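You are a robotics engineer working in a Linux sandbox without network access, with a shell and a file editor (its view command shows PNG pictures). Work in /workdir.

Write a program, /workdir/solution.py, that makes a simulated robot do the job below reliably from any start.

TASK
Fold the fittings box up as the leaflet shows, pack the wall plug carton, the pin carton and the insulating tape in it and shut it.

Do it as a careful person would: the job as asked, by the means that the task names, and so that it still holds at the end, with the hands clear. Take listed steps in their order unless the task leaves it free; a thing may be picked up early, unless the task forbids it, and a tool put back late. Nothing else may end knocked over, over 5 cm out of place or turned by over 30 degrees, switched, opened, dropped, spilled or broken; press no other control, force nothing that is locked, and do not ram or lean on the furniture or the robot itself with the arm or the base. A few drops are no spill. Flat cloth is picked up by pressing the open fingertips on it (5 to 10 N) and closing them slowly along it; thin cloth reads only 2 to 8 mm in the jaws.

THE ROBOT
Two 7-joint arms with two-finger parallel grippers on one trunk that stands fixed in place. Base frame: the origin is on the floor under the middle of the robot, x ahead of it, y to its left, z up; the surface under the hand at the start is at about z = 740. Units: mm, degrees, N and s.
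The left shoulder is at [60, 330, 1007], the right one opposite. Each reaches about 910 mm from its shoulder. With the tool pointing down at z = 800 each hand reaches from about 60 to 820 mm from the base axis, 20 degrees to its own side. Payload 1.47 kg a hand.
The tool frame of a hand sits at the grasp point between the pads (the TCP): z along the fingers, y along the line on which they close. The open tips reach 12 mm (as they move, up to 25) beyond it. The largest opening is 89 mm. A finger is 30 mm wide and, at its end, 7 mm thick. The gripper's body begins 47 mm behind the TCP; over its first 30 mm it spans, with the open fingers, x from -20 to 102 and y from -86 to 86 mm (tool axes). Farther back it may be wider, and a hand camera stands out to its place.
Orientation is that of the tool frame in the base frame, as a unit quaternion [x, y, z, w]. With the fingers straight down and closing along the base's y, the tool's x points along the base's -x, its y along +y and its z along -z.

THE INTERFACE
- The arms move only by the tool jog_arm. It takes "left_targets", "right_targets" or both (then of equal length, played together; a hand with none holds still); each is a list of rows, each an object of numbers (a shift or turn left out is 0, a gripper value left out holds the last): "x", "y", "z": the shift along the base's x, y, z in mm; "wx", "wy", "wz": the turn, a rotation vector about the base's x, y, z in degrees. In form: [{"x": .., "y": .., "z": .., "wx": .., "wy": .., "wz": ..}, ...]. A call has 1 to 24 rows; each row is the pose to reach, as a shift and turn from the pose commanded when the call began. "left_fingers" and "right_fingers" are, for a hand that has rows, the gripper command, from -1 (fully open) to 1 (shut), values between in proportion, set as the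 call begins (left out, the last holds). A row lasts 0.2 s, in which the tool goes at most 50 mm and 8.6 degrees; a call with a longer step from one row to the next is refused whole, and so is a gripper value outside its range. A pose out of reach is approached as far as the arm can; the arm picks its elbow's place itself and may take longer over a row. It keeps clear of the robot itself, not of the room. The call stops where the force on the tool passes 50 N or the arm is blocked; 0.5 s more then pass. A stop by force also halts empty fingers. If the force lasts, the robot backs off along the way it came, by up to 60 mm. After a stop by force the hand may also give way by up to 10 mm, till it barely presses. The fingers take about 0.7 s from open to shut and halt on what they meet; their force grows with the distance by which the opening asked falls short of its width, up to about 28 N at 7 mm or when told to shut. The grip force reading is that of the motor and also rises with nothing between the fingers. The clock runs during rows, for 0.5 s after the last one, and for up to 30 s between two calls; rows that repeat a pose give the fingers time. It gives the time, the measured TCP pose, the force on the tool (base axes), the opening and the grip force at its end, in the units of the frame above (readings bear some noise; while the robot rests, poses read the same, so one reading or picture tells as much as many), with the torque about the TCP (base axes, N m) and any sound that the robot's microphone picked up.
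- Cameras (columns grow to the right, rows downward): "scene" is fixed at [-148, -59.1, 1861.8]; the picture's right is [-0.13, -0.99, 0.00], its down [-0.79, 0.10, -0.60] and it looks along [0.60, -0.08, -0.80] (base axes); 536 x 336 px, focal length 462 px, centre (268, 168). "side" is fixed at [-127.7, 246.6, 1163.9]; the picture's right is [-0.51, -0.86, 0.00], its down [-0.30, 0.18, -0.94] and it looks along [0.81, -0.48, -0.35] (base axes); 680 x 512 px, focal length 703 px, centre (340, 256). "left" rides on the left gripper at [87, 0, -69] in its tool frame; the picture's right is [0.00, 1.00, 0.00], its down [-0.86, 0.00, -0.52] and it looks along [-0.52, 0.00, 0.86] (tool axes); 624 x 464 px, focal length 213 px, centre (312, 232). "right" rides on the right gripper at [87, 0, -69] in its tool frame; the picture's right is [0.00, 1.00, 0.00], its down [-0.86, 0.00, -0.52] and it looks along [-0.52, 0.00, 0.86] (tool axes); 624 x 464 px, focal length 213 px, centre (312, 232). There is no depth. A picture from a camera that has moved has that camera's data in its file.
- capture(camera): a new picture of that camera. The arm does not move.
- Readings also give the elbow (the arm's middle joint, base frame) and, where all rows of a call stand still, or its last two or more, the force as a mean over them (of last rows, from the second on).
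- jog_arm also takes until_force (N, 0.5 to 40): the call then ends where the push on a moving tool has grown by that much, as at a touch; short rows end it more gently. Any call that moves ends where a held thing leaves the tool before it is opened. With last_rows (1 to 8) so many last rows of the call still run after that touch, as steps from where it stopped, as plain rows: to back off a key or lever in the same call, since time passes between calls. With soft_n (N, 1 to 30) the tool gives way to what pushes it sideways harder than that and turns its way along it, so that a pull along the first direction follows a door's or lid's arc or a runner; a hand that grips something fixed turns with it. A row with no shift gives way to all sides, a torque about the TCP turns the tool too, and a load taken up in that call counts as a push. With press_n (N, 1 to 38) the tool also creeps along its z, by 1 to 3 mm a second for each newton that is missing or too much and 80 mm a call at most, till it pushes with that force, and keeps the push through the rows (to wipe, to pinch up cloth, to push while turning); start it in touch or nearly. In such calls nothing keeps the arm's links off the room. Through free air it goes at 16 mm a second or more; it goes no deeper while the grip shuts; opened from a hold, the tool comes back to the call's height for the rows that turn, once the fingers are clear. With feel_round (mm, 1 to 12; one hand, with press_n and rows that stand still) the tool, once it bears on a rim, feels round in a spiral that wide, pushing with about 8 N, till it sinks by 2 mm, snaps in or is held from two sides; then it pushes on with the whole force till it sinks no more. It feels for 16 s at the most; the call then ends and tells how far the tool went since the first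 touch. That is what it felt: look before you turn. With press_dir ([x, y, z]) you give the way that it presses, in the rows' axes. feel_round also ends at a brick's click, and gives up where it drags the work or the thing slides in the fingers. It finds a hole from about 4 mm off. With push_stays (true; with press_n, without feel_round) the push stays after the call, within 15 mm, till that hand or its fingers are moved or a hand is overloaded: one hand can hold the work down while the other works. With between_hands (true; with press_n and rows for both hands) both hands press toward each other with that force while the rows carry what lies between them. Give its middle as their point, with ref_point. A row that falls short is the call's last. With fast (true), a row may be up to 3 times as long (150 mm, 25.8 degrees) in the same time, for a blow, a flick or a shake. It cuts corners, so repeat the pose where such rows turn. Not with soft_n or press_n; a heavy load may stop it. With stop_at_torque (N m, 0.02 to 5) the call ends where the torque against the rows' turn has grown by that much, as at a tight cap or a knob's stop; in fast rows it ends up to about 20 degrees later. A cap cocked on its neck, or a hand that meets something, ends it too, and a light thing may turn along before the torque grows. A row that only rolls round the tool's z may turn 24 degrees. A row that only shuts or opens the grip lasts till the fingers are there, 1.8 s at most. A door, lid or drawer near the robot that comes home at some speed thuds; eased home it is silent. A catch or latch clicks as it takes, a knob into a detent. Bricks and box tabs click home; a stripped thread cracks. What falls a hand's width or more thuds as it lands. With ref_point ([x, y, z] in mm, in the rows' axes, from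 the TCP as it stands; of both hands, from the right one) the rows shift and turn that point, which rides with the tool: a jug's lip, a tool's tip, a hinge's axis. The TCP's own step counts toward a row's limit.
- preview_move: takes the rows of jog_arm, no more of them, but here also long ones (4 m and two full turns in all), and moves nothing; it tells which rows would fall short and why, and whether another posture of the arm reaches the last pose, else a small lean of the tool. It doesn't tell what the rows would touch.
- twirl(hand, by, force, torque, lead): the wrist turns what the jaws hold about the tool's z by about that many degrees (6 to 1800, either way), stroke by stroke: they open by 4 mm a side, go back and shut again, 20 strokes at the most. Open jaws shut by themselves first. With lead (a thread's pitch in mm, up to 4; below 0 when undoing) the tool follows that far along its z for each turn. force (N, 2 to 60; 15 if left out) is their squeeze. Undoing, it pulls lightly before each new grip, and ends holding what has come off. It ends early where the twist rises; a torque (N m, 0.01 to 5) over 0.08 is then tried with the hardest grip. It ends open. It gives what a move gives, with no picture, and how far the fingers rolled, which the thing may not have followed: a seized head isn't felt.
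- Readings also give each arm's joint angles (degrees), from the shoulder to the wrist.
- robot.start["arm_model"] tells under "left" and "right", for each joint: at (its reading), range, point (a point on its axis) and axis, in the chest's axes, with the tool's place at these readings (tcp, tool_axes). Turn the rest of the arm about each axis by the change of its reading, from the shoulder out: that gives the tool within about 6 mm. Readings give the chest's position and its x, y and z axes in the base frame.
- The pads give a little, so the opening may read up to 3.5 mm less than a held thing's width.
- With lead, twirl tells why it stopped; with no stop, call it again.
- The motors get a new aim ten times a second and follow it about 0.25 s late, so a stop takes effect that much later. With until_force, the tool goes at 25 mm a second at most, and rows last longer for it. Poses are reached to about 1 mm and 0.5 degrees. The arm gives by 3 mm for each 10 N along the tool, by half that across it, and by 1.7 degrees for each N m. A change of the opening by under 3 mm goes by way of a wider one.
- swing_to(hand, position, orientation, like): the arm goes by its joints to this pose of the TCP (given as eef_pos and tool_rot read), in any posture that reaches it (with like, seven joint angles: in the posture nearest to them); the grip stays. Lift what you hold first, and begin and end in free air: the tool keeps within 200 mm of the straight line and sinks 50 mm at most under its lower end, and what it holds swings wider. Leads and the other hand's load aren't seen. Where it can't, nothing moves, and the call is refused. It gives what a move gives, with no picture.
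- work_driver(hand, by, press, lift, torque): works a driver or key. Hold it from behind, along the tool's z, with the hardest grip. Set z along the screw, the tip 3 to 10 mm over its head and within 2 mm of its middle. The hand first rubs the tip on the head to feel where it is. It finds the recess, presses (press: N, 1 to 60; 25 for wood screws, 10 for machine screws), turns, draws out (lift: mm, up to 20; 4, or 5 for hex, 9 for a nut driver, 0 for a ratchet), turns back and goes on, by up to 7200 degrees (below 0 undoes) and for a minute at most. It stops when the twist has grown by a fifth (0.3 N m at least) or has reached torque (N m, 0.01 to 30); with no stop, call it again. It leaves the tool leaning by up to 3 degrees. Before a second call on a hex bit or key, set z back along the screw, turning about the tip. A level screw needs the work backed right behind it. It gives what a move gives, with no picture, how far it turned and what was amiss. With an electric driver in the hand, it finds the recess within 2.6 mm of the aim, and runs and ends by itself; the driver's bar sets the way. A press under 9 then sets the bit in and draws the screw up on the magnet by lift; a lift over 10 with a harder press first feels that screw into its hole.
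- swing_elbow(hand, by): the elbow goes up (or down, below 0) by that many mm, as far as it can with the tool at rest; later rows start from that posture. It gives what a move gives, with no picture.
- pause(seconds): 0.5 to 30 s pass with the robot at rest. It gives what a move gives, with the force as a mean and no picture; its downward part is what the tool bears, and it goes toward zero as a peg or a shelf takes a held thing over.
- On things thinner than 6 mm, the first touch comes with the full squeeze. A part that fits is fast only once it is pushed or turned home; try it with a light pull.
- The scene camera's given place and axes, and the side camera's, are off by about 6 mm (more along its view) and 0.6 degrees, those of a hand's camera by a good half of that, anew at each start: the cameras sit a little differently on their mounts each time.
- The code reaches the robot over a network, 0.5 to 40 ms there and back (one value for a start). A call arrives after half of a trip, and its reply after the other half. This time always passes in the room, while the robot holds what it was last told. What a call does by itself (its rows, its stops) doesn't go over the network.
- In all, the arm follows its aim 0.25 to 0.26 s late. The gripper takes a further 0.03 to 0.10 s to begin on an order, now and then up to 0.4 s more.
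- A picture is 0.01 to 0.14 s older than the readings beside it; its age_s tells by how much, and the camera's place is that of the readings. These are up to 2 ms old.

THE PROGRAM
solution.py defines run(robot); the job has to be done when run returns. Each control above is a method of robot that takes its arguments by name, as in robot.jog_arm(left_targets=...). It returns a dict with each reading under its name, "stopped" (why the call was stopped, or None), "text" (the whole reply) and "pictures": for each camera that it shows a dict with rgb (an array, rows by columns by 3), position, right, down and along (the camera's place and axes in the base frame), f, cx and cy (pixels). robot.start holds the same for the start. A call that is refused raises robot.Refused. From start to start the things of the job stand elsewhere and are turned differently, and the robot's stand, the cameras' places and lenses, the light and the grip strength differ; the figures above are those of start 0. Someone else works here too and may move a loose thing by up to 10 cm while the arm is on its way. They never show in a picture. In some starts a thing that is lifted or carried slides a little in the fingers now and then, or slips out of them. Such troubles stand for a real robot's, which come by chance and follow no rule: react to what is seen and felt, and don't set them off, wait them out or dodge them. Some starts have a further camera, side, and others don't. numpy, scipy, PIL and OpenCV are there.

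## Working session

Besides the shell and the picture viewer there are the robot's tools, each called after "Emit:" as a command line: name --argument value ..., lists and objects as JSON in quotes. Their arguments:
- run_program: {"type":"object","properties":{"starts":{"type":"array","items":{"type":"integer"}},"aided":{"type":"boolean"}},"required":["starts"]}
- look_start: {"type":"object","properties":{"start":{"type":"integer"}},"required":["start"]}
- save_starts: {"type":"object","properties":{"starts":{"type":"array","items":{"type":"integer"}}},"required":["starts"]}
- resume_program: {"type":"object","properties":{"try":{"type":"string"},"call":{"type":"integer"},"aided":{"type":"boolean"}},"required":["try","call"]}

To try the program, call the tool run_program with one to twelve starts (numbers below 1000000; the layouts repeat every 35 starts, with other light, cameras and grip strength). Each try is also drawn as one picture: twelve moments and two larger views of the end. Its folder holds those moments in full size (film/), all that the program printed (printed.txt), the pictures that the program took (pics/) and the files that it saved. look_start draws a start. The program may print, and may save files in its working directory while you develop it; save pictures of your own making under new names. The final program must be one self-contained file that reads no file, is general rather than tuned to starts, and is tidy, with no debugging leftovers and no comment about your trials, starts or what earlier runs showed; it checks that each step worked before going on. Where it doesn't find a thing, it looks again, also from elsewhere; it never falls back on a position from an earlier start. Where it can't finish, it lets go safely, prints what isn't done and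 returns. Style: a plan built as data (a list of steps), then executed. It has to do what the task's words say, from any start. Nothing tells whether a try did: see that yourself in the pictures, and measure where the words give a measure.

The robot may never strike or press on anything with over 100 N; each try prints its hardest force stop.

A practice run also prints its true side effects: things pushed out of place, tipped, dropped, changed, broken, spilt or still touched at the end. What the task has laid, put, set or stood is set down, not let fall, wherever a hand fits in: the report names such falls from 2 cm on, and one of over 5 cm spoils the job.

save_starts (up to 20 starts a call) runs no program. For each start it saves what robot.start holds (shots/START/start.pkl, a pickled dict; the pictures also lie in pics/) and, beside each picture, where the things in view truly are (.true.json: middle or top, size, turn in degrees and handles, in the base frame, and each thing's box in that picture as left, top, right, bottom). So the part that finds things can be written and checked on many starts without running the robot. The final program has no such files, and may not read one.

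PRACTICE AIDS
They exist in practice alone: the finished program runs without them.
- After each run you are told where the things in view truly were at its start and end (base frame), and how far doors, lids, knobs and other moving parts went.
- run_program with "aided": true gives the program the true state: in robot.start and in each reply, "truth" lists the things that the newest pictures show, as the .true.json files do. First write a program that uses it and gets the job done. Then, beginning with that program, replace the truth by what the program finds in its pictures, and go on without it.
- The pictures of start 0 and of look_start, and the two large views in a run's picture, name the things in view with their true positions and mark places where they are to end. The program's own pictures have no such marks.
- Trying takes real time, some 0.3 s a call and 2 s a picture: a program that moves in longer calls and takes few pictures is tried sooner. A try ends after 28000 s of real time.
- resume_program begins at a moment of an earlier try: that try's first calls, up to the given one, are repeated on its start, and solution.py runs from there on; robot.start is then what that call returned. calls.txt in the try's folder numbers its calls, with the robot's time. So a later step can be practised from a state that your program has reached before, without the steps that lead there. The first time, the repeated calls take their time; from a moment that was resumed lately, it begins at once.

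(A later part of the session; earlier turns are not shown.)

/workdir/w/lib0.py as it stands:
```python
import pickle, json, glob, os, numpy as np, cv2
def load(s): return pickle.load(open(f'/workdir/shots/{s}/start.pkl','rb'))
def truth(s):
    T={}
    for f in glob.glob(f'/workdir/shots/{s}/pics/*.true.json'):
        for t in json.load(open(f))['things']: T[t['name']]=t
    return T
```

View /workdir/w/a.png

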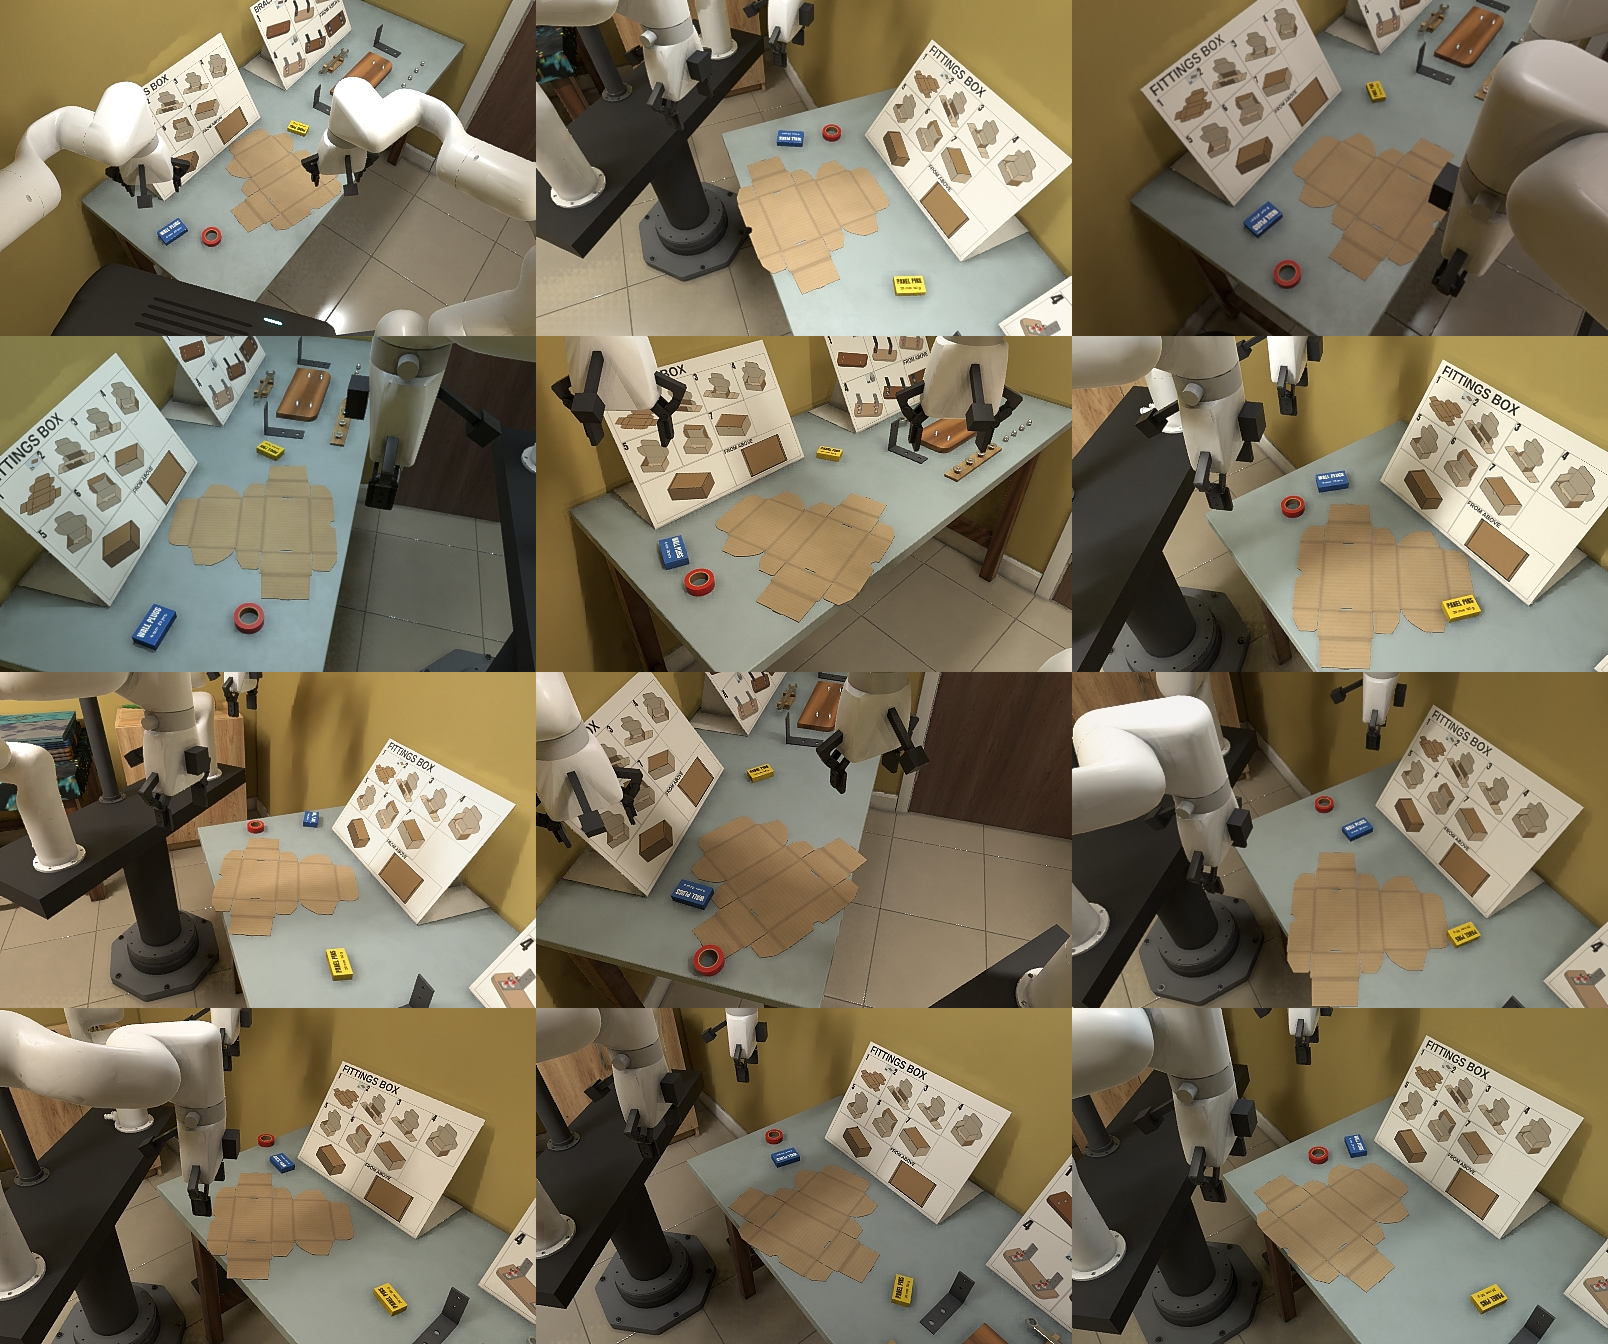

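View /workdir/w/b.png

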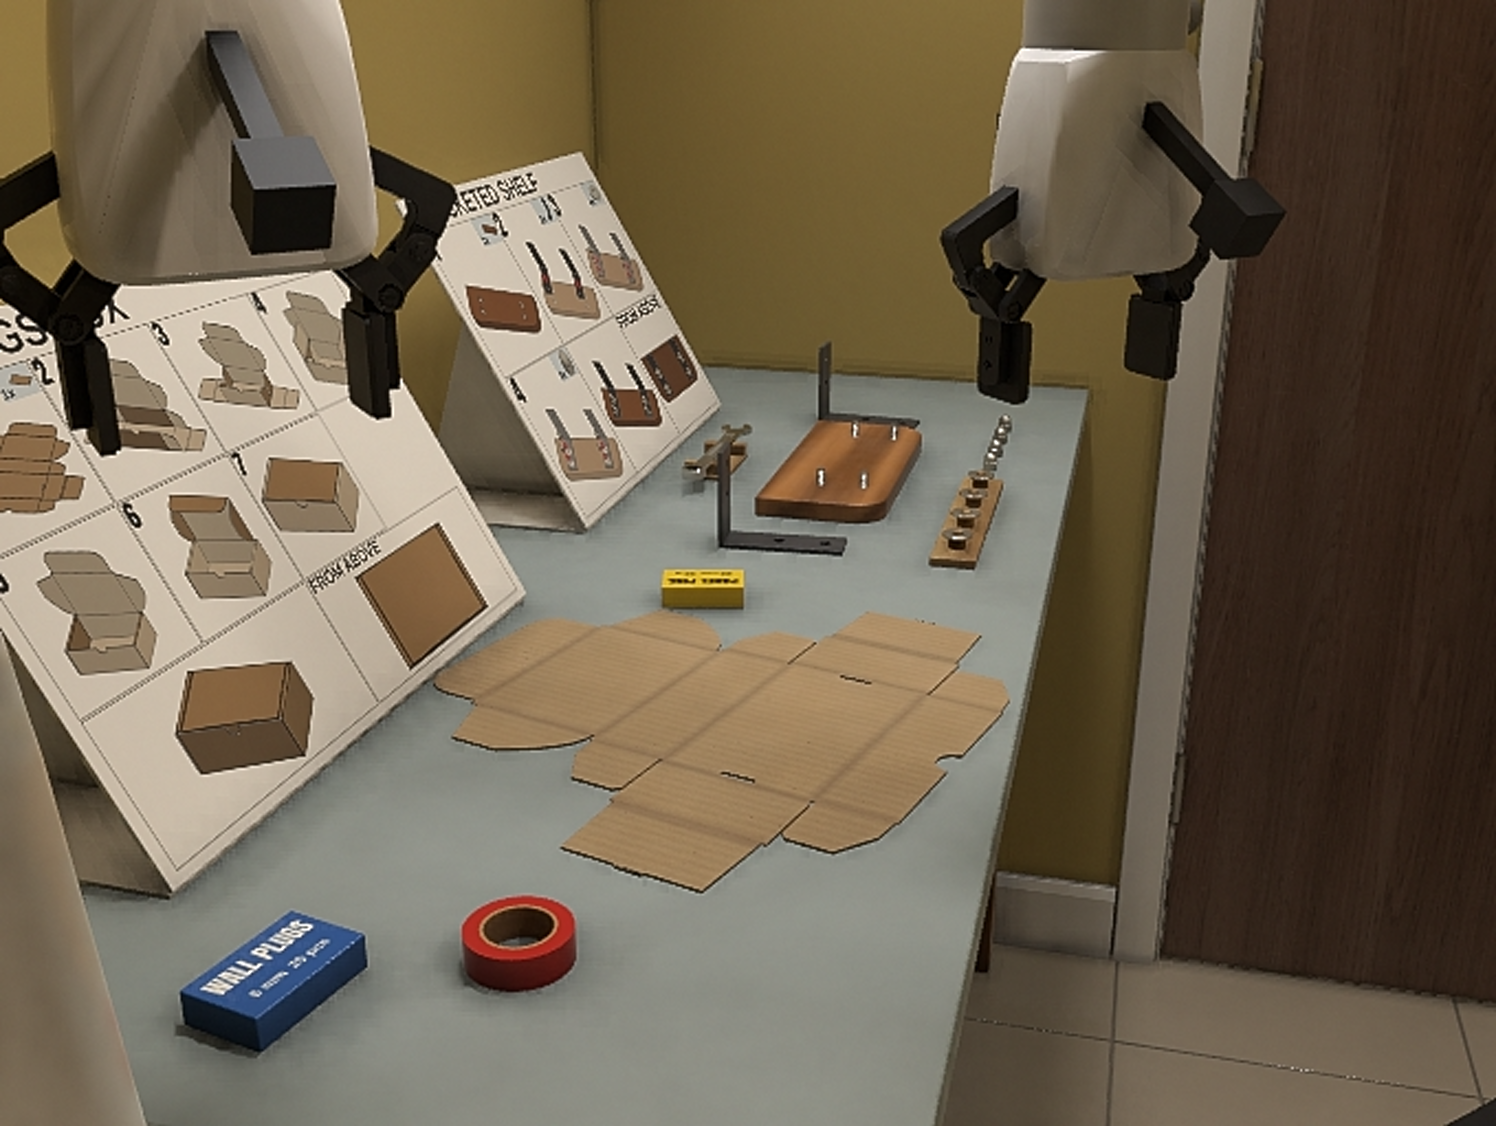

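```bash
cd /workdir; python3 - <<'E'
import sys; sys.path.insert(0,'w')
from lib0 import *
import collections
acc=collections.defaultdict(list)
for s in range(35):
    T=truth(s); b=T['fittings box']
    # refine yaw from pivots
    a=np.radians(b['yaw']); R=np.array([[np.cos(a),np.sin(a)],[-np.sin(a),np.cos(a)]])
    for n,t in T.items():
        if 'pivot' in t:
            f=lambda p:R@(np.array(p[:2])-b['centre'][:2])
            h=t.get('handles',[[np.nan]*3])[0]
            acc[n].append(np.r_[f(t['centre']),f(t['pivot']),R@t['axis'][:2],f(h),t['shut_open'],t['now']])
        if n=='box leaflet':
            print(s,t, R@(np.array(t['centre'][:2])-b['centre'][:2]), t['yaw']-b['yaw'])
        if n=='wide washer': print(s,t)
        if n=='fittings box inside': acc[n].append(np.r_[R@(np.array(t['top'][:2])-b['centre'][:2]),t['size']])
np.set_printoptions(precision=1,suppress=True,linewidth=200)
for n,v in acc.items(): print(f'{n:35s}',len(v),np.nanmean(v,0))
for s in range(35):
    d=load(s); print(s,{k:(v['rgb'].shape[:2],v['f'],v['position']) for k,v in d['pictures'].items() if k in('scene','side')}, d['pictures']['left']['f'],d['pictures']['left']['rgb'].shape,d['chest position'], d['left_tool_rot'],d['right_tool_rot'])
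E
```

```text
2 {'name': 'wide washer', 'centre': [560.0, -403.0, 759.0], 'size': [24.0, 23.0, 2.0], 'yaw': 0.0, 'tilt': 0, 'foot_top_z': [758.0, 760.0], 'box': [14, 231, 28, 241]}
3 {'name': 'wide washer', 'centre': [560.0, -358.0, 759.0], 'size': [24.0, 23.0, 2.0], 'yaw': 0.0, 'tilt': 0, 'foot_top_z': [758.0, 760.0], 'box': [25, 210, 40, 221]}
7 {'name': 'box leaflet', 'centre': [830.0, 111.0, 873.0], 'size': [420.0, 193.0, 265.0], 'yaw': -44.0, 'tilt': 0, 'foot_top_z': [740.0, 1005.0], 'box': [169, 192, 395, 394]} [-108.01099742  366.40772977] 37.0
8 {'name': 'box leaflet', 'centre': [832.0, 111.0, 873.0], 'size': [420.0, 193.0, 265.0], 'yaw': -45.0, 'tilt': 0, 'foot_top_z': [740.0, 1005.0], 'box': [179, 185, 426, 401]} [-228.35411469  300.05899137] 32.0
13 {'name': 'box leaflet', 'centre': [608.0, 608.0, 873.0], 'size': [420.0, 193.0, 265.0], 'yaw': -1.0, 'tilt': 0, 'foot_top_z': [740.0, 1005.0], 'box': [324, 147, 624, 389]} [ 81.95801129 340.15126692] -6.0
18 {'name': 'box leaflet', 'centre': [832.0, 95.0, 873.0], 'size': [420.0, 193.0, 265.0], 'yaw': -45.0, 'tilt': 0, 'foot_top_z': [740.0, 1005.0], 'box': [145, 180, 375, 406]} [ 78.20631046 385.75221711] 3.0
21 {'name': 'wide washer', 'centre': [560.0, -403.0, 759.0], 'size': [24.0, 23.0, 2.0], 'yaw': 0.0, 'tilt': 0, 'foot_top_z': [758.0, 760.0], 'box': [8, 229, 23, 240]}
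fittings box inside                 35 [ -0.1   4.  122.   71. ]
fittings box front wall             34 [  0.1 -74.2  -0.  -48.6  -1.   -0.    nan   nan  90.    0.    0. ]
fittings box left front ear         32 [ -99.2  -72.9  -78.4  -75.1   -0.     1.  -114.9  -69.1   90.     0.     0. ]
fittings box right front ear        34 [ 99.3 -72.7  78.3 -75.1   0.   -1.  115.  -69.1  90.    0.    0. ]
fittings box left outer wall        32 [-107.1   -0.2  -80.9   -0.1   -0.     1.     nan    nan   90.     0.     0. ]
fittings box right outer wall       29 [107.   -0.2  80.8  -0.1   0.   -1.    nan   nan  90.    0.    0. ]
fittings box left wall top          31 [-135.3   -0.2 -132.8   -0.2    0.     1.     nan    nan   90.     0.     0. ]
fittings box right wall top         28 [135.3  -0.1 132.8  -0.    0.   -1.    nan   nan  90.    0.    0. ]
fittings box left inner wall        33 [-162.9   -0.2 -137.7   -0.2   -0.     1.  -180.9   -0.2   90.     0.     0. ]
fittings box back wall              22 [-0.  74.3 -0.2 48.3  1.   0.   nan  nan 90.   0.   0. ]
fittings box right inner wall       25 [163.   -0.1 137.6  -0.2   0.   -1.  180.9  -0.1  90.    0.    0. ]
fittings box left back ear          26 [ -99.2   72.5  -78.5   74.9    0.     1.  -114.9   68.8   90.     0.     0. ]
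fittings box left lid wing          18 [ -91.7  148.9  -72.6  146.8   -0.     1.  -108.6  158.9   90.     0.     0. ]
fittings box lid                    9 [ -0.1 147.7   0.  100.5   1.    0.    nan   nan  90.    0.    0. ]
fittings box tuck flap              8 [ -0.2 218.1  -0.4 194.9   1.    0.   -0.3 233.2  90.    0.    0. ]
fittings box right back ear         11 [ 99.2  72.8  78.2  74.8   0.   -1.  114.8  68.9  90.    0.    0. ]
fittings box right lid wing         5 [ 91.2 149.2  72.3 147.2   0.   -1.  107.8 159.1  90.    0.    0. ]
0 {'scene': ((336, 536), 461.6, array([-148. ,  -59.1, 1861.8])), 'side': ((512, 680), 703.4, array([-127.7,  246.6, 1163.9]))} 213.4 (464, 624, 3) [-0.2, -0.1, 1007.1] [0.0, 1.0, 0.0, 0.0] [0.0, 1.0, 0.0, 0.0]
1 {'scene': ((336, 536), 400.8, array([ 825. , -654.5, 1528.9])), 'side': ((512, 680), 703.4, array([  695. , -1255.2,  1336.6]))} 213.4 (464, 624, 3) [-0.0, -0.1, 1007.0] [0.0, 1.0, 0.0, 0.0] [0.0, 1.0, 0.0, 0.0]
2 {'scene': ((336, 536), 443.7, array([ 401.9,  488. , 1540. ])), 'side': ((512, 680), 703.4, array([ 386.6, -735.6, 1139.6]))} 213.4 (464, 624, 3) [-0.1, 0.1, 1007.0] [0.0, 1.0, 0.0, 0.0] [0.0, 1.0, 0.0, 0.0]
3 {'scene': ((336, 536), 461.6, array([ 466.3,  674.5, 1445.4])), 'side': ((512, 680), 703.4, array([  38.1, -508.5, 1052.1]))} 213.4 (464, 624, 3) [0.2, -0.1, 1007.1] [0.0, 1.0, 0.0, 0.0] [0.0, 1.0, 0.0, 0.0]
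4 {'scene': ((336, 536), 461.6, array([-132.7,  -97.2, 1362. ])), 'side': ((512, 680), 699.0, array([ 981.5, -815.8, 1081.3]))} 213.4 (464, 624, 3) [-0.0, 0.0, 1007.0] [0.0, 1.0, 0.0, 0.0] [0.0, 1.0, 0.0, 0.0]
5 {'scene': ((336, 536), 460.6, array([ 650.8, -613.4, 1499.5])), 'side': ((512, 680), 703.4, array([  786.4, -1157.4,  1243.8]))} 213.4 (464, 624, 3) [0.0, 0.0, 1007.1] [0.0, 1.0, 0.0, 0.0] [0.0, 1.0, 0.0, 0.0]
6 {'scene': ((336, 536), 376.2, array([ 952.1, -793.6, 1319.5])), 'side': ((512, 680), 703.4, array([-239.9,  -86.1, 1141.6]))} 213.4 (464, 624, 3) [0.1, -0.1, 1007.0] [0.0, 1.0, 0.0, 0.0] [0.0, 1.0, 0.0, 0.0]
7 {'scene': ((336, 536), 440.6, array([  21.8,  176.7, 1456.3])), 'side': ((512, 680), 703.4, array([  730. , -1175.8,  1304. ]))} 213.4 (464, 624, 3) [0.0, 0.1, 1007.1] [0.0, 1.0, 0.0, 0.0] [0.0, 1.0, 0.0, 0.0]
8 {'scene': ((336, 536), 407.4, array([ 699.6, -624.2, 1524.8])), 'side': ((512, 680), 662.0, array([1244.8, -488.7, 1083.5]))} 213.4 (464, 624, 3) [0.1, -0.1, 1006.9] [0.0, 1.0, 0.0, 0.0] [0.0, 1.0, 0.0, 0.0]
9 {'scene': ((336, 536), 423.3, array([ 674.1, -844.9, 1437.9])), 'side': ((512, 680), 703.4, array([1344.9, -550.8, 1093.6]))} 213.4 (464, 624, 3) [-0.1, -0.1, 1007.0] [0.0, 1.0, 0.0, 0.0] [0.0, 1.0, 0.0, 0.0]
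10 {'scene': ((336, 536), 395.3, array([ 724. , -802.1, 1487. ])), 'side': ((512, 680), 703.4, array([1285.7, -692.3, 1034.1]))} 213.4 (464, 624, 3) [0.1, -0.0, 1006.9] [0.0, 1.0, 0.0, 0.0] [0.001, 1.0, 0.0, 0.0]
11 {'scene': ((336, 536), 439.7, array([ 647.6, -816.4, 1525. ])), 'side': ((512, 680), 703.4, array([-215.7,  -49.3, 1137.2]))} 213.4 (464, 624, 3) [-0.3, 0.0, 1007.2] [0.0, 1.0, 0.0, 0.0] [0.0, 1.0, 0.0, 0.0]
12 {'scene': ((336, 536), 373.0, array([  32.4,  -65.7, 1589.2])), 'side': ((512, 680), 703.4, array([ 857.9, -903.2, 1064.9]))} 213.4 (464, 624, 3) [-0.1, 0.1, 1007.0] [0.0, 1.0, 0.0, 0.0] [0.001, 1.0, 0.0, 0.0]
13 {'scene': ((336, 536), 461.6, array([  24.3,  -34.3, 1462. ])), 'side': ((512, 680), 668.5, array([1276.4, -193.9, 1074.2]))} 213.4 (464, 624, 3) [0.1, -0.1, 1006.9] [0.0, 1.0, 0.0, 0.0] [0.0, 1.0, 0.0, 0.0]
14 {'scene': ((336, 536), 420.1, array([ 940.7, -767.9, 1373. ])), 'side': ((512, 680), 701.2, array([-184.5,  179.1, 1185.8]))} 213.4 (464, 624, 3) [-0.1, 0.0, 1006.9] [0.0, 1.0, 0.0, 0.0] [0.0, 1.0, 0.0, 0.0]
15 {'scene': ((336, 536), 459.0, array([ 679. , -796.3, 1475.6])), 'side': ((512, 680), 694.9, array([1246.1, -604.4, 1130.6]))} 213.4 (464, 624, 3) [-0.0, -0.0, 1006.9] [0.0, 1.0, 0.0, 0.0] [0.0, 1.0, 0.0, 0.0]
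16 {'scene': ((336, 536), 393.6, array([ 844.8, -651.2, 1520.9])), 'side': ((512, 680), 688.8, array([-227.7,  156.6, 1150.4]))} 213.4 (464, 624, 3) [0.1, 0.1, 1007.1] [0.0, 1.0, 0.0, 0.0] [0.0, 1.0, 0.0, 0.0]
17 {'scene': ((336, 536), 409.7, array([ 880.5, -668.9, 1403.2])), 'side': ((512, 680), 703.4, array([  710.4, -1226.7,  1123.6]))} 213.4 (464, 624, 3) [0.0, -0.1, 1007.1] [0.0, 1.0, 0.0, 0.0] [0.0, 1.0, 0.0, 0.0]
18 {'scene': ((336, 536), 441.0, array([ 822.2, -738.8, 1469.3])), 'side': ((512, 680), 703.4, array([ -63. ,  851.5, 1252.2]))} 213.4 (464, 624, 3) [-0.1, -0.0, 1006.9] [0.0, 1.0, 0.0, 0.0] [0.0, 1.0, 0.0, 0.0]
19 {'scene': ((336, 536), 461.6, array([  944.7, -1017.4,  1750.6])), 'side': ((512, 680), 686.9, array([-164.5,  192.3, 1124.4]))} 213.4 (464, 624, 3) [0.1, 0.0, 1007.0] [0.0, 1.0, 0.0, 0.0] [0.0, 1.0, 0.0, 0.0]
20 {'scene': ((336, 536), 430.8, array([ 466.9,  399.6, 1529.9])), 'side': ((512, 680), 703.4, array([ 272.8, -747.8, 1207.3]))} 213.4 (464, 624, 3) [0.0, -0.1, 1007.1] [0.0, 1.0, 0.0, 0.0] [0.0, 1.0, 0.0, 0.0]
21 {'scene': ((336, 536), 410.6, array([ 423.5, -583.7, 1479.5])), 'side': ((512, 680), 703.4, array([-145.2,  783. , 1300.4]))} 213.4 (464, 624, 3) [0.1, -0.1, 1007.0] [0.0, 1.0, 0.0, 0.0] [0.0, 1.0, 0.0, 0.0]
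22 {'scene': ((336, 536), 461.6, array([ -36.8,  114.2, 1387.1])), 'side': ((512, 680), 662.4, array([ 946.5, -773.9, 1143.4]))} 213.4 (464, 624, 3) [-0.1, -0.0, 1007.1] [0.0, 1.0, 0.0, 0.0] [0.0, 1.0, 0.0, 0.0]
23 {'scene': ((336, 536), 395.4, array([1087.1, -419.5, 1483.4])), 'side': ((512, 680), 703.4, array([ 738.1, -882.7, 1158.4]))} 213.4 (464, 624, 3) [0.0, -0.1, 1007.1] [0.0, 1.0, 0.0, 0.0] [0.0, 1.0, 0.0, 0.0]
24 {'scene': ((336, 536), 409.8, array([ 807.7, -803.5, 1473.6])), 'side': ((512, 680), 700.4, array([-145.6,  257.1, 1255.2]))} 213.4 (464, 624, 3) [0.0, -0.0, 1007.1] [0.0, 1.0, 0.0, 0.0] [0.0, 1.0, 0.0, 0.0]
25 {'scene': ((336, 536), 461.6, array([ 713. , -997.2, 1696.7])), 'side': ((512, 680), 703.4, array([ 591.9, -956.6, 1083.9]))} 213.4 (464, 624, 3) [-0.2, -0.1, 1006.9] [0.0, 1.0, 0.0, 0.0] [0.0, 1.0, 0.0, 0.0]
26 {'scene': ((336, 536), 461.6, array([ 723.8, -922.1, 1787.1])), 'side': ((512, 680), 703.4, array([ 761.1, -942.8, 1111.4]))} 213.4 (464, 624, 3) [-0.0, -0.2, 1007.1] [0.0, 1.0, 0.0, 0.0] [0.0, 1.0, 0.0, 0.0]
27 {'scene': ((336, 536), 461.6, array([ 778.6, -849.4, 1360.6])), 'side': ((512, 680), 703.4, array([-243.5,   81.1, 1236.8]))} 213.4 (464, 624, 3) [0.2, -0.0, 1007.1] [0.0, 1.0, 0.0, 0.0] [0.0, 1.0, 0.0, 0.0]
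28 {'scene': ((336, 536), 461.6, array([  54.4,  110.5, 1571. ])), 'side': ((512, 680), 703.4, array([ 790.7, -834.5, 1206.5]))} 213.4 (464, 624, 3) [0.0, -0.2, 1007.2] [0.0, 1.0, 0.0, 0.0] [0.0, 1.0, 0.0, 0.0]
29 {'scene': ((336, 536), 461.6, array([ -77.3,  -96. , 1425.8])), 'side': ((512, 680), 693.2, array([ 576.5, -900.1, 1182.8]))} 213.4 (464, 624, 3) [0.1, 0.1, 1006.9] [0.0, 1.0, 0.0, 0.0] [0.0, 1.0, 0.0, 0.0]
30 {'scene': ((336, 536), 412.6, array([ 963.1, -821.6, 1304.5])), 'side': ((512, 680), 703.4, array([-207.6,  -49.5, 1108. ]))} 213.4 (464, 624, 3) [-0.1, -0.1, 1007.0] [0.0, 1.0, 0.0, 0.0] [0.0, 1.0, -0.001, 0.001]
31 {'scene': ((336, 536), 386.1, array([1006. , -737.1, 1362.1])), 'side': ((512, 680), 688.8, array([-121.7,  217.8, 1246.8]))} 213.4 (464, 624, 3) [-0.1, 0.0, 1006.9] [0.0, 1.0, 0.0, 0.0] [0.0, 1.0, 0.0, 0.0]
32 {'scene': ((336, 536), 440.3, array([ 695.7, -831.6, 1391.3])), 'side': ((512, 680), 703.4, array([-215.7,  -59. , 1048.4]))} 213.4 (464, 624, 3) [-0.1, 0.0, 1006.9] [0.0, 1.0, 0.0, 0.0] [0.0, 1.0, 0.0, 0.0]
33 {'scene': ((336, 536), 386.2, array([  88.9, -103.8, 1570.4])), 'side': ((512, 680), 636.9, array([ 687.6, -958.1, 1113.2]))} 213.4 (464, 624, 3) [-0.3, -0.0, 1007.0] [0.0, 1.0, 0.0, 0.0] [0.001, 1.0, -0.001, 0.0]
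34 {'scene': ((336, 536), 461.6, array([-133.7, -180.7, 1459.2])), 'side': ((512, 680), 703.4, array([  684. , -1258. ,  1380.5]))} 213.4 (464, 624, 3) [-0.0, 0.1, 1006.9] [0.0, 1.0, 0.0, 0.0] [0.0, 1.0, 0.0, 0.0]<stdin>:19: RuntimeWarning: Mean of empty slice
```

```bash
cd /workdir; cat >> w/lib0.py <<'E'
def proj(pic,P):
    d=np.asarray(P,float)-np.asarray(pic['position'])
    z=d@np.asarray(pic['along'])
    return np.stack([pic['cx']+pic['f']*(d@np.asarray(pic['right']))/z, pic['cy']+pic['f']*(d@np.asarray(pic['down']))/z],-1),z
def ortho(pic,o,eu,ev,ur,vr,s):
    u=np.arange(ur[0],ur[1],1/s); v=np.arange(vr[1],vr[0],-1/s)
    U,V=np.meshgrid(u,v)
    P=np.asarray(o,float)+U[...,None]*np.asarray(eu)+V[...,None]*np.asarray(ev)
    q,z=proj(pic,P); q[z<=0]=-10
    return cv2.remap(pic['rgb'],(q[...,0]-.5).astype('f4'),(q[...,1]-.5).astype('f4'),cv2.INTER_CUBIC)
E
python3 - <<'E'
import sys; sys.path.insert(0,'w')
from lib0 import *
ims=[load(s)['pictures']['side']['rgb'] for s in (6,11,30,32)]
g=np.vstack([np.hstack(ims[i*2:i*2+2]) for i in range(2)])
cv2.imwrite('w/a.png',g[...,::-1])
ims=[]
for s in range(35):
    d=load(s)
    im=ortho(d['pictures']['scene'],[0,0,741],[0,-1,0],[1,0,0],(-600,600),(100,1100),0.27)
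    cv2.putText(im,str(s),(3,15),0,0.5,(255,255,0),1)
    ims.append(im)
g=np.vstack([np.hstack(ims[i*5:i*5+5]) for i in range(7)])
cv2.imwrite('w/b.png',g[...,::-1])
E
```

```text
(no output)
```

View /workdir/w/a.png

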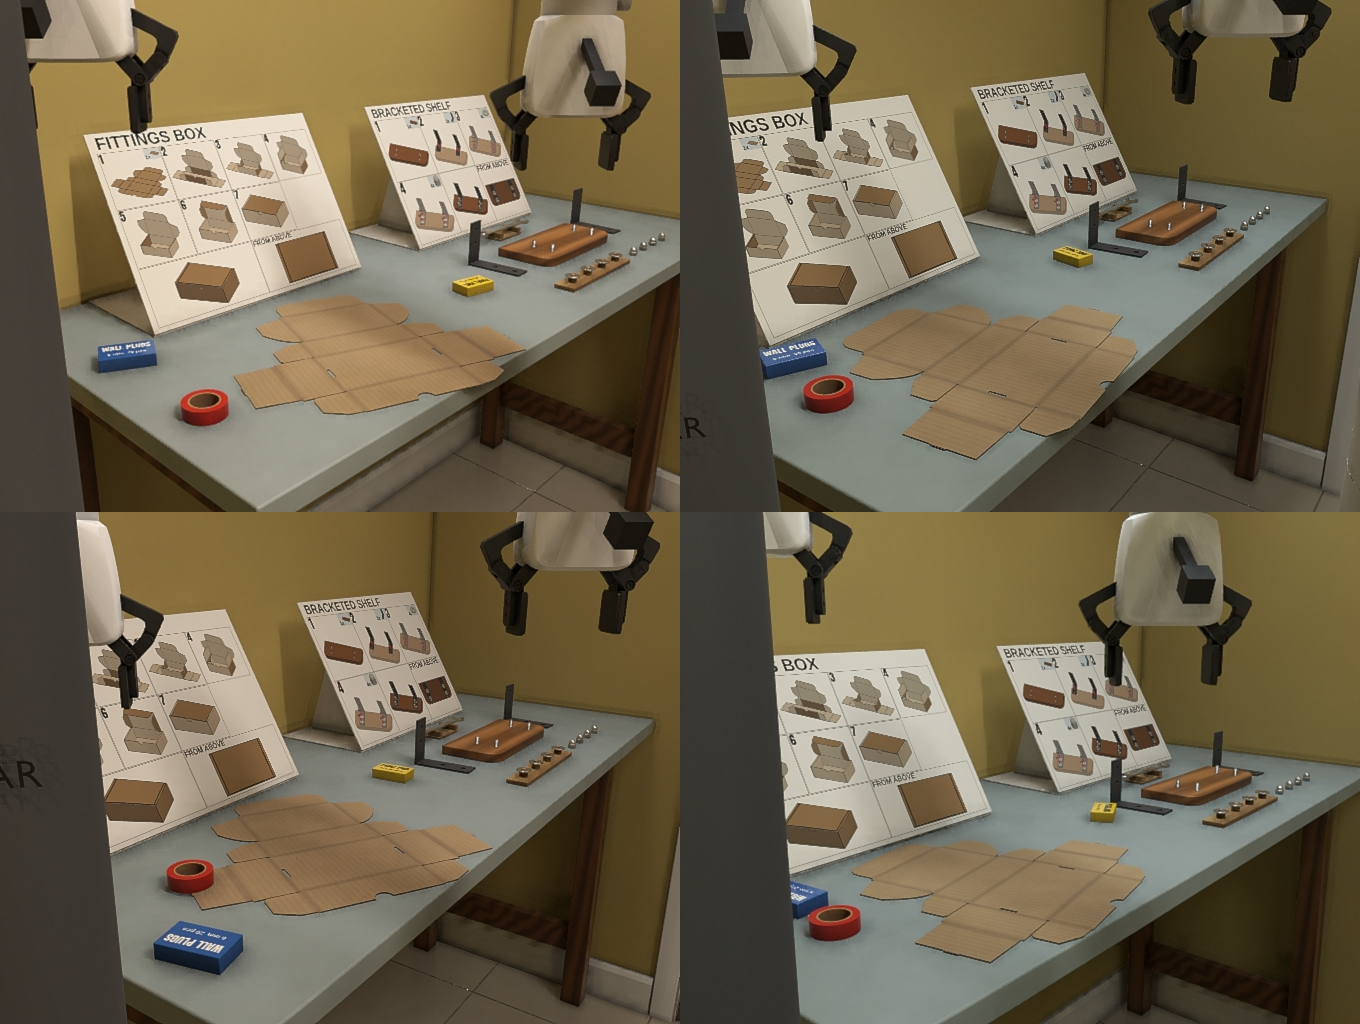

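View /workdir/w/b.png

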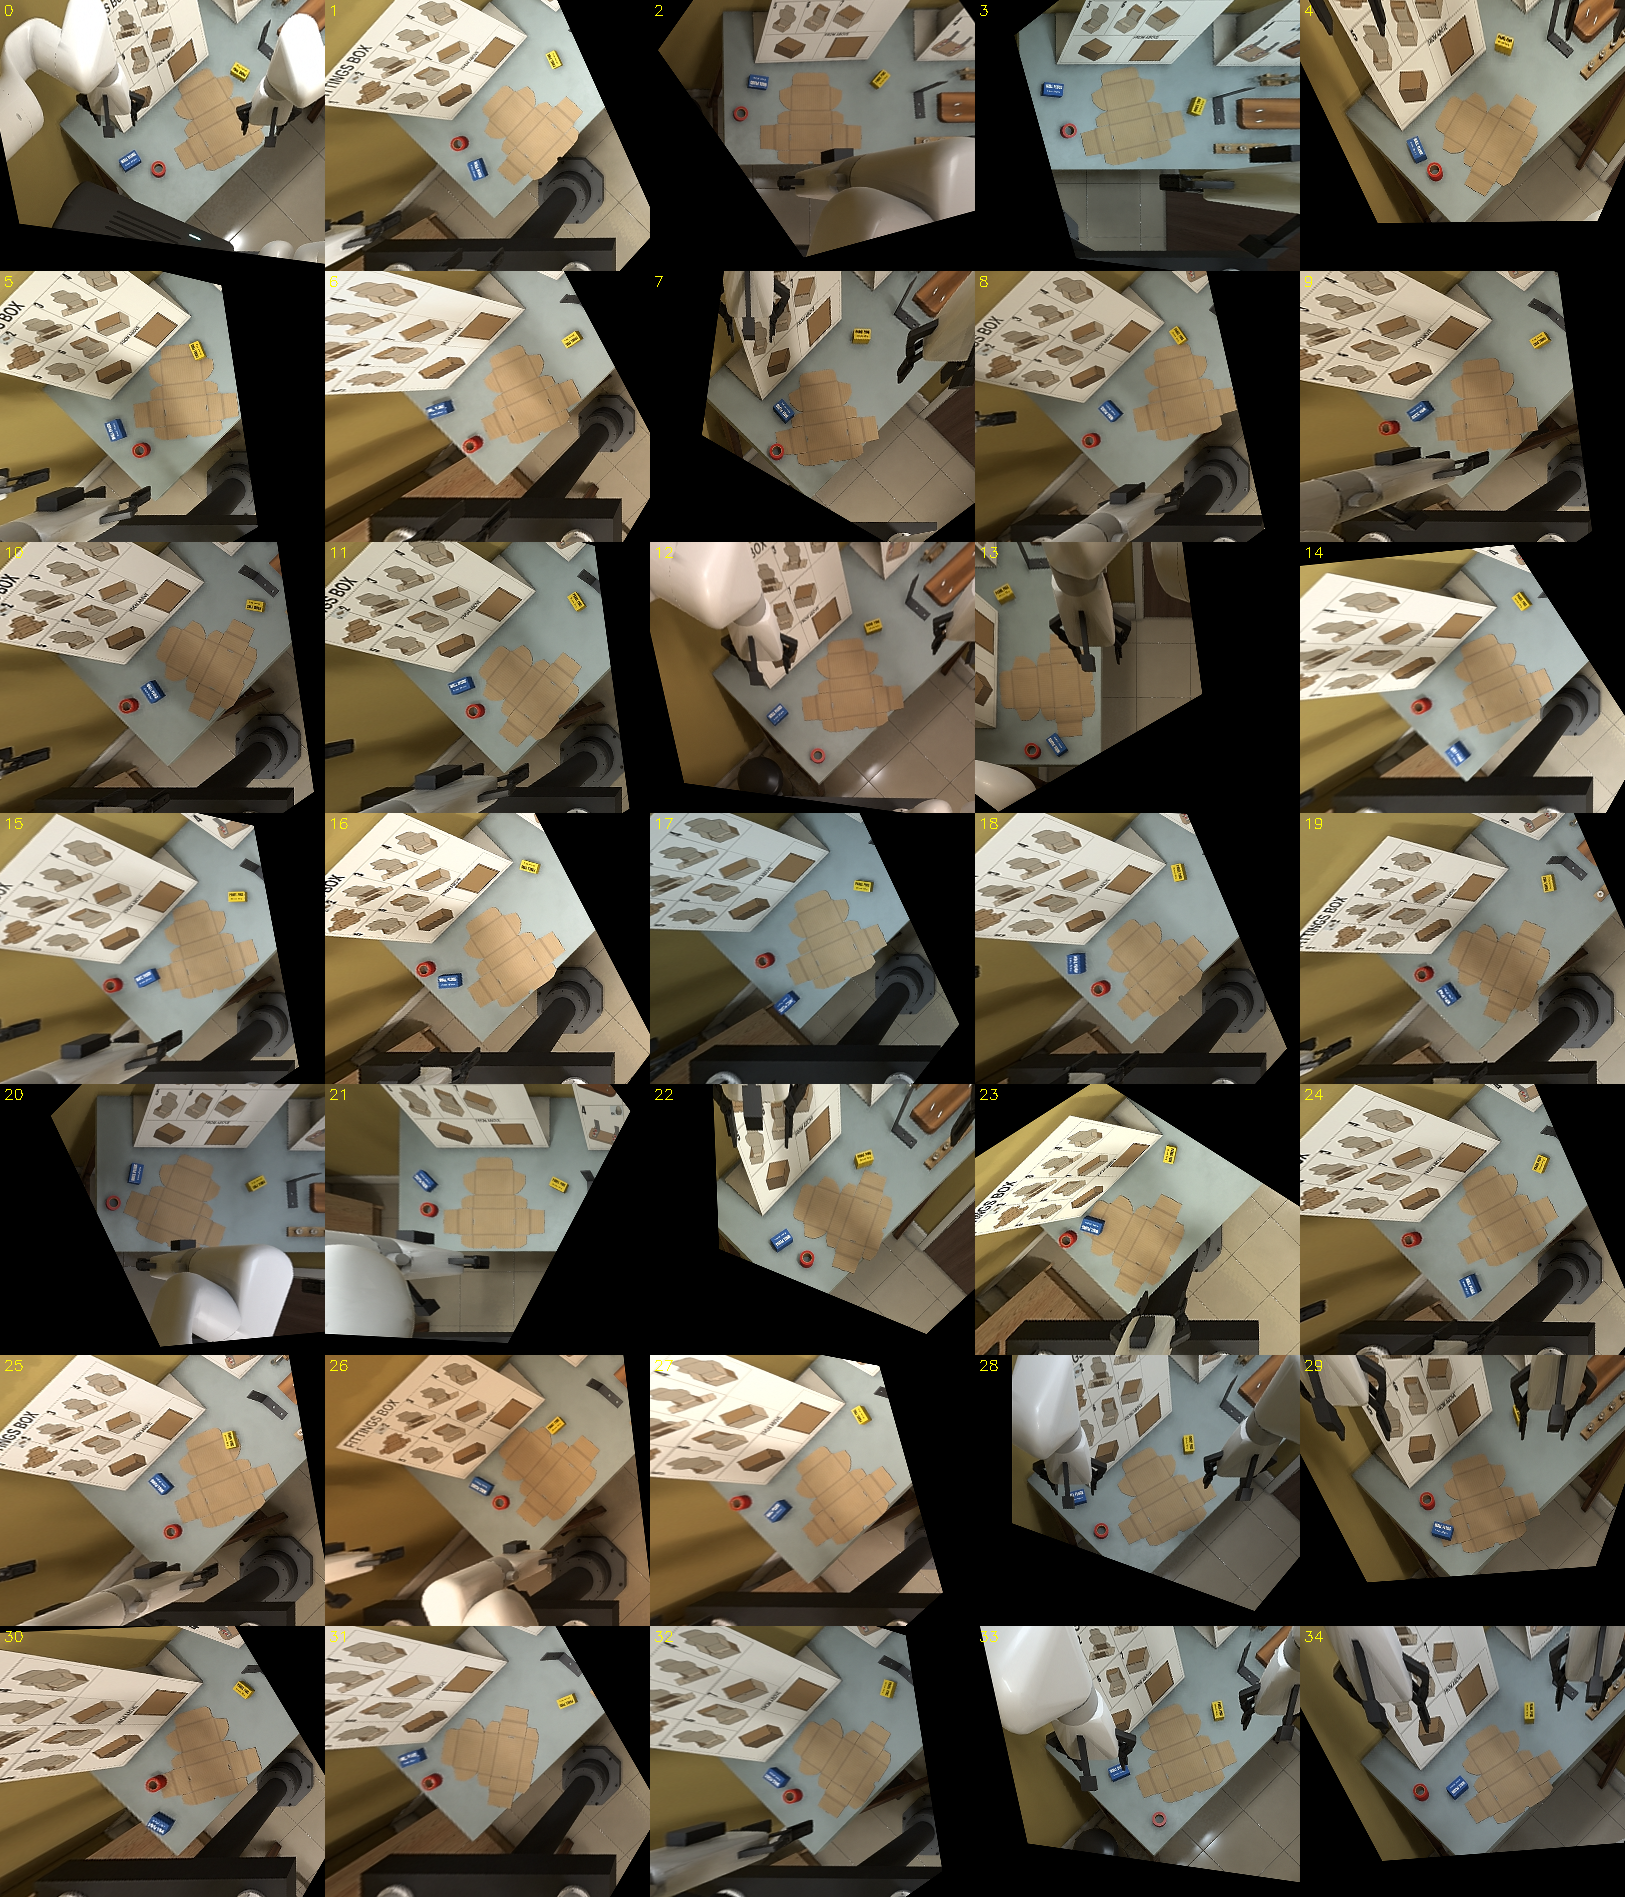

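```bash
cd /workdir; cat > w/base.py <<'E'
import math
import numpy as np
import cv2
from scipy.spatial.transform import Rotation as Rot

np.set_printoptions(precision=1, suppress=True, linewidth=200)
UP = np.array([0.0, 0.0, 1.0])

def unit(v):
    v = np.asarray(v, float)
    return v / np.linalg.norm(v)

def frame(z, x):
    """tool orientation from finger direction z and rough camera side x"""
    z = unit(z); x = np.asarray(x, float); x = unit(x - z * (x @ z))
    return np.column_stack([x, np.cross(z, x), z])

def rot(axis, deg):
    return Rot.from_rotvec(unit(axis) * math.radians(deg)).as_matrix()

class Bot:
    def __init__(s, robot):
        s.r = robot; s.last = robot.start; s.cmd = {}; s.T = {}; s.n = 0
        s.sync(); s.note(robot.start)
    def note(s, rep):
        s.last = rep
        tr = rep.get('truth')
        if tr:
            if isinstance(tr, dict): tr = tr.get('things', [])
            for t in tr: s.T[t['name'].replace('fittings box ', '')] = dict(t, t=rep['time'])
    def meas(s, h):
        return np.array(s.last[h + '_eef_pos'], float), Rot.from_quat(s.last[h + '_tool_rot']).as_matrix()
    def sync(s, hands=('left', 'right')):
        for h in hands: s.cmd[h] = s.meas(h)
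    def F(s, h): return np.array(s.last[h + '_ft_force'])
    def move(s, left=None, right=None, step=45., turn=8., lf=None, rf=None, **kw):
        ways = {h: w for h, w in (('left', left), ('right', right)) if w is not None}
        ways = {h: ([w] if isinstance(w, tuple) else list(w)) for h, w in ways.items()}
        for h, f in (('left', lf), ('right', rf)):
            if f is not None and h not in ways: ways[h] = [s.cmd[h]]
        n = max(len(w) for w in ways.values())
        for h in ways: ways[h] = [s.cmd[h]] + ways[h] + [ways[h][-1]] * (n - len(ways[h]))
        rows = {h: [] for h in ways}
        for i in range(n):
            k = 1
            for h, w in ways.items():
                (p0, R0), (p1, R1) = w[i], w[i + 1]
                k = max(k, math.ceil(np.linalg.norm(p1 - p0) / step - 1e-6), math.ceil(np.degrees(Rot.from_matrix(R1 @ R0.T).magnitude()) / turn - 1e-6))
            for h, w in ways.items():
                (p0, R0), (p1, R1) = w[i], w[i + 1]
                rv = Rot.from_matrix(R1 @ R0.T).as_rotvec()
                for j in range(1, k + 1):
                    rows[h].append((p0 + (p1 - p0) * j / k, Rot.from_rotvec(rv * j / k).as_matrix() @ R0))
        total = len(next(iter(rows.values())))
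        for a in range(0, total, 24):
            args = dict(kw)
            for h in rows:
                p0, R0 = s.cmd[h]
                args[h + '_targets'] = [dict(zip(('x', 'y', 'z', 'wx', 'wy', 'wz'), map(float, np.r_[p - p0, np.degrees(Rot.from_matrix(R @ R0.T).as_rotvec())]))) for p, R in rows[h][a:a + 24]]
            if lf is not None: args['left_fingers'] = float(lf)
            if rf is not None: args['right_fingers'] = float(rf)
            rep = s.r.jog_arm(**args); s.note(rep); s.n += 1
            if rep['stopped']:
                print('  stopped:', rep['stopped']); s.sync(rows); return rep
            for h in rows:
                s.cmd[h] = rows[h][a:a + 24][-1]
                e = np.linalg.norm(s.meas(h)[0] - s.cmd[h][0])
                if e > 6: print('  short', h, round(e, 1), rep['text'].split('chest axes')[-1][60:300])
        return rep
    def cap(s, cam):
        rep = s.r.capture(camera=cam); s.note(rep); s.n += 1
        return rep['pictures'][cam]
    def angles(s, tag=''):
        sh = lambda n: ''.join(w[0] for w in n.split()).upper()
        print(tag, f"[{s.n}]", ' '.join(f"{sh(n)}={t['now']:.0f}" + ('' if t['t'] == s.last['time'] else '?') for n, t in sorted(s.T.items()) if 'now' in t), '| box', s.T['fittings box']['centre'], s.T['fittings box']['yaw'], s.T['fittings box']['tilt'], 'F', s.F('left'), s.F('right'))
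E
cat > w/e1.py <<'E'
def run(robot):
    b = Bot(robot)
    print(robot.start.get('truth').__class__, str(robot.start.get('truth'))[:300])
    D = frame([0,0,-1],[-1,0,0])
    r=b.move(left=(np.array([560.,300,1050]),D), right=(np.array([520.,-330,1050]),D), lf=1, rf=1)
    print(r['text']); print(r.keys(), r['pictures'].keys())
    b.cap('side'); b.cap('scene')
    Dd = rot([0,1,0],31)@D
    for p in ([600,-26,880],[720,-26,860],[560,-130,810],[560,80,810]):
        b.move(left=(np.array(p,float),Dd if p[0]<700 else D), lf=-1); b.cap('left')
    Dl = rot([0,1,0],-22)@D
    for p in ([790,90,1010],[790,-60,1010]):
        b.move(left=[(np.array([650.,p[1],1010]),Dl),(np.array(p,float),Dl)]); b.cap('left')
    print(b.last['text'])
    b.angles()
E
cat w/base.py w/e1.py > solution.py
```

```text
(no output)
```

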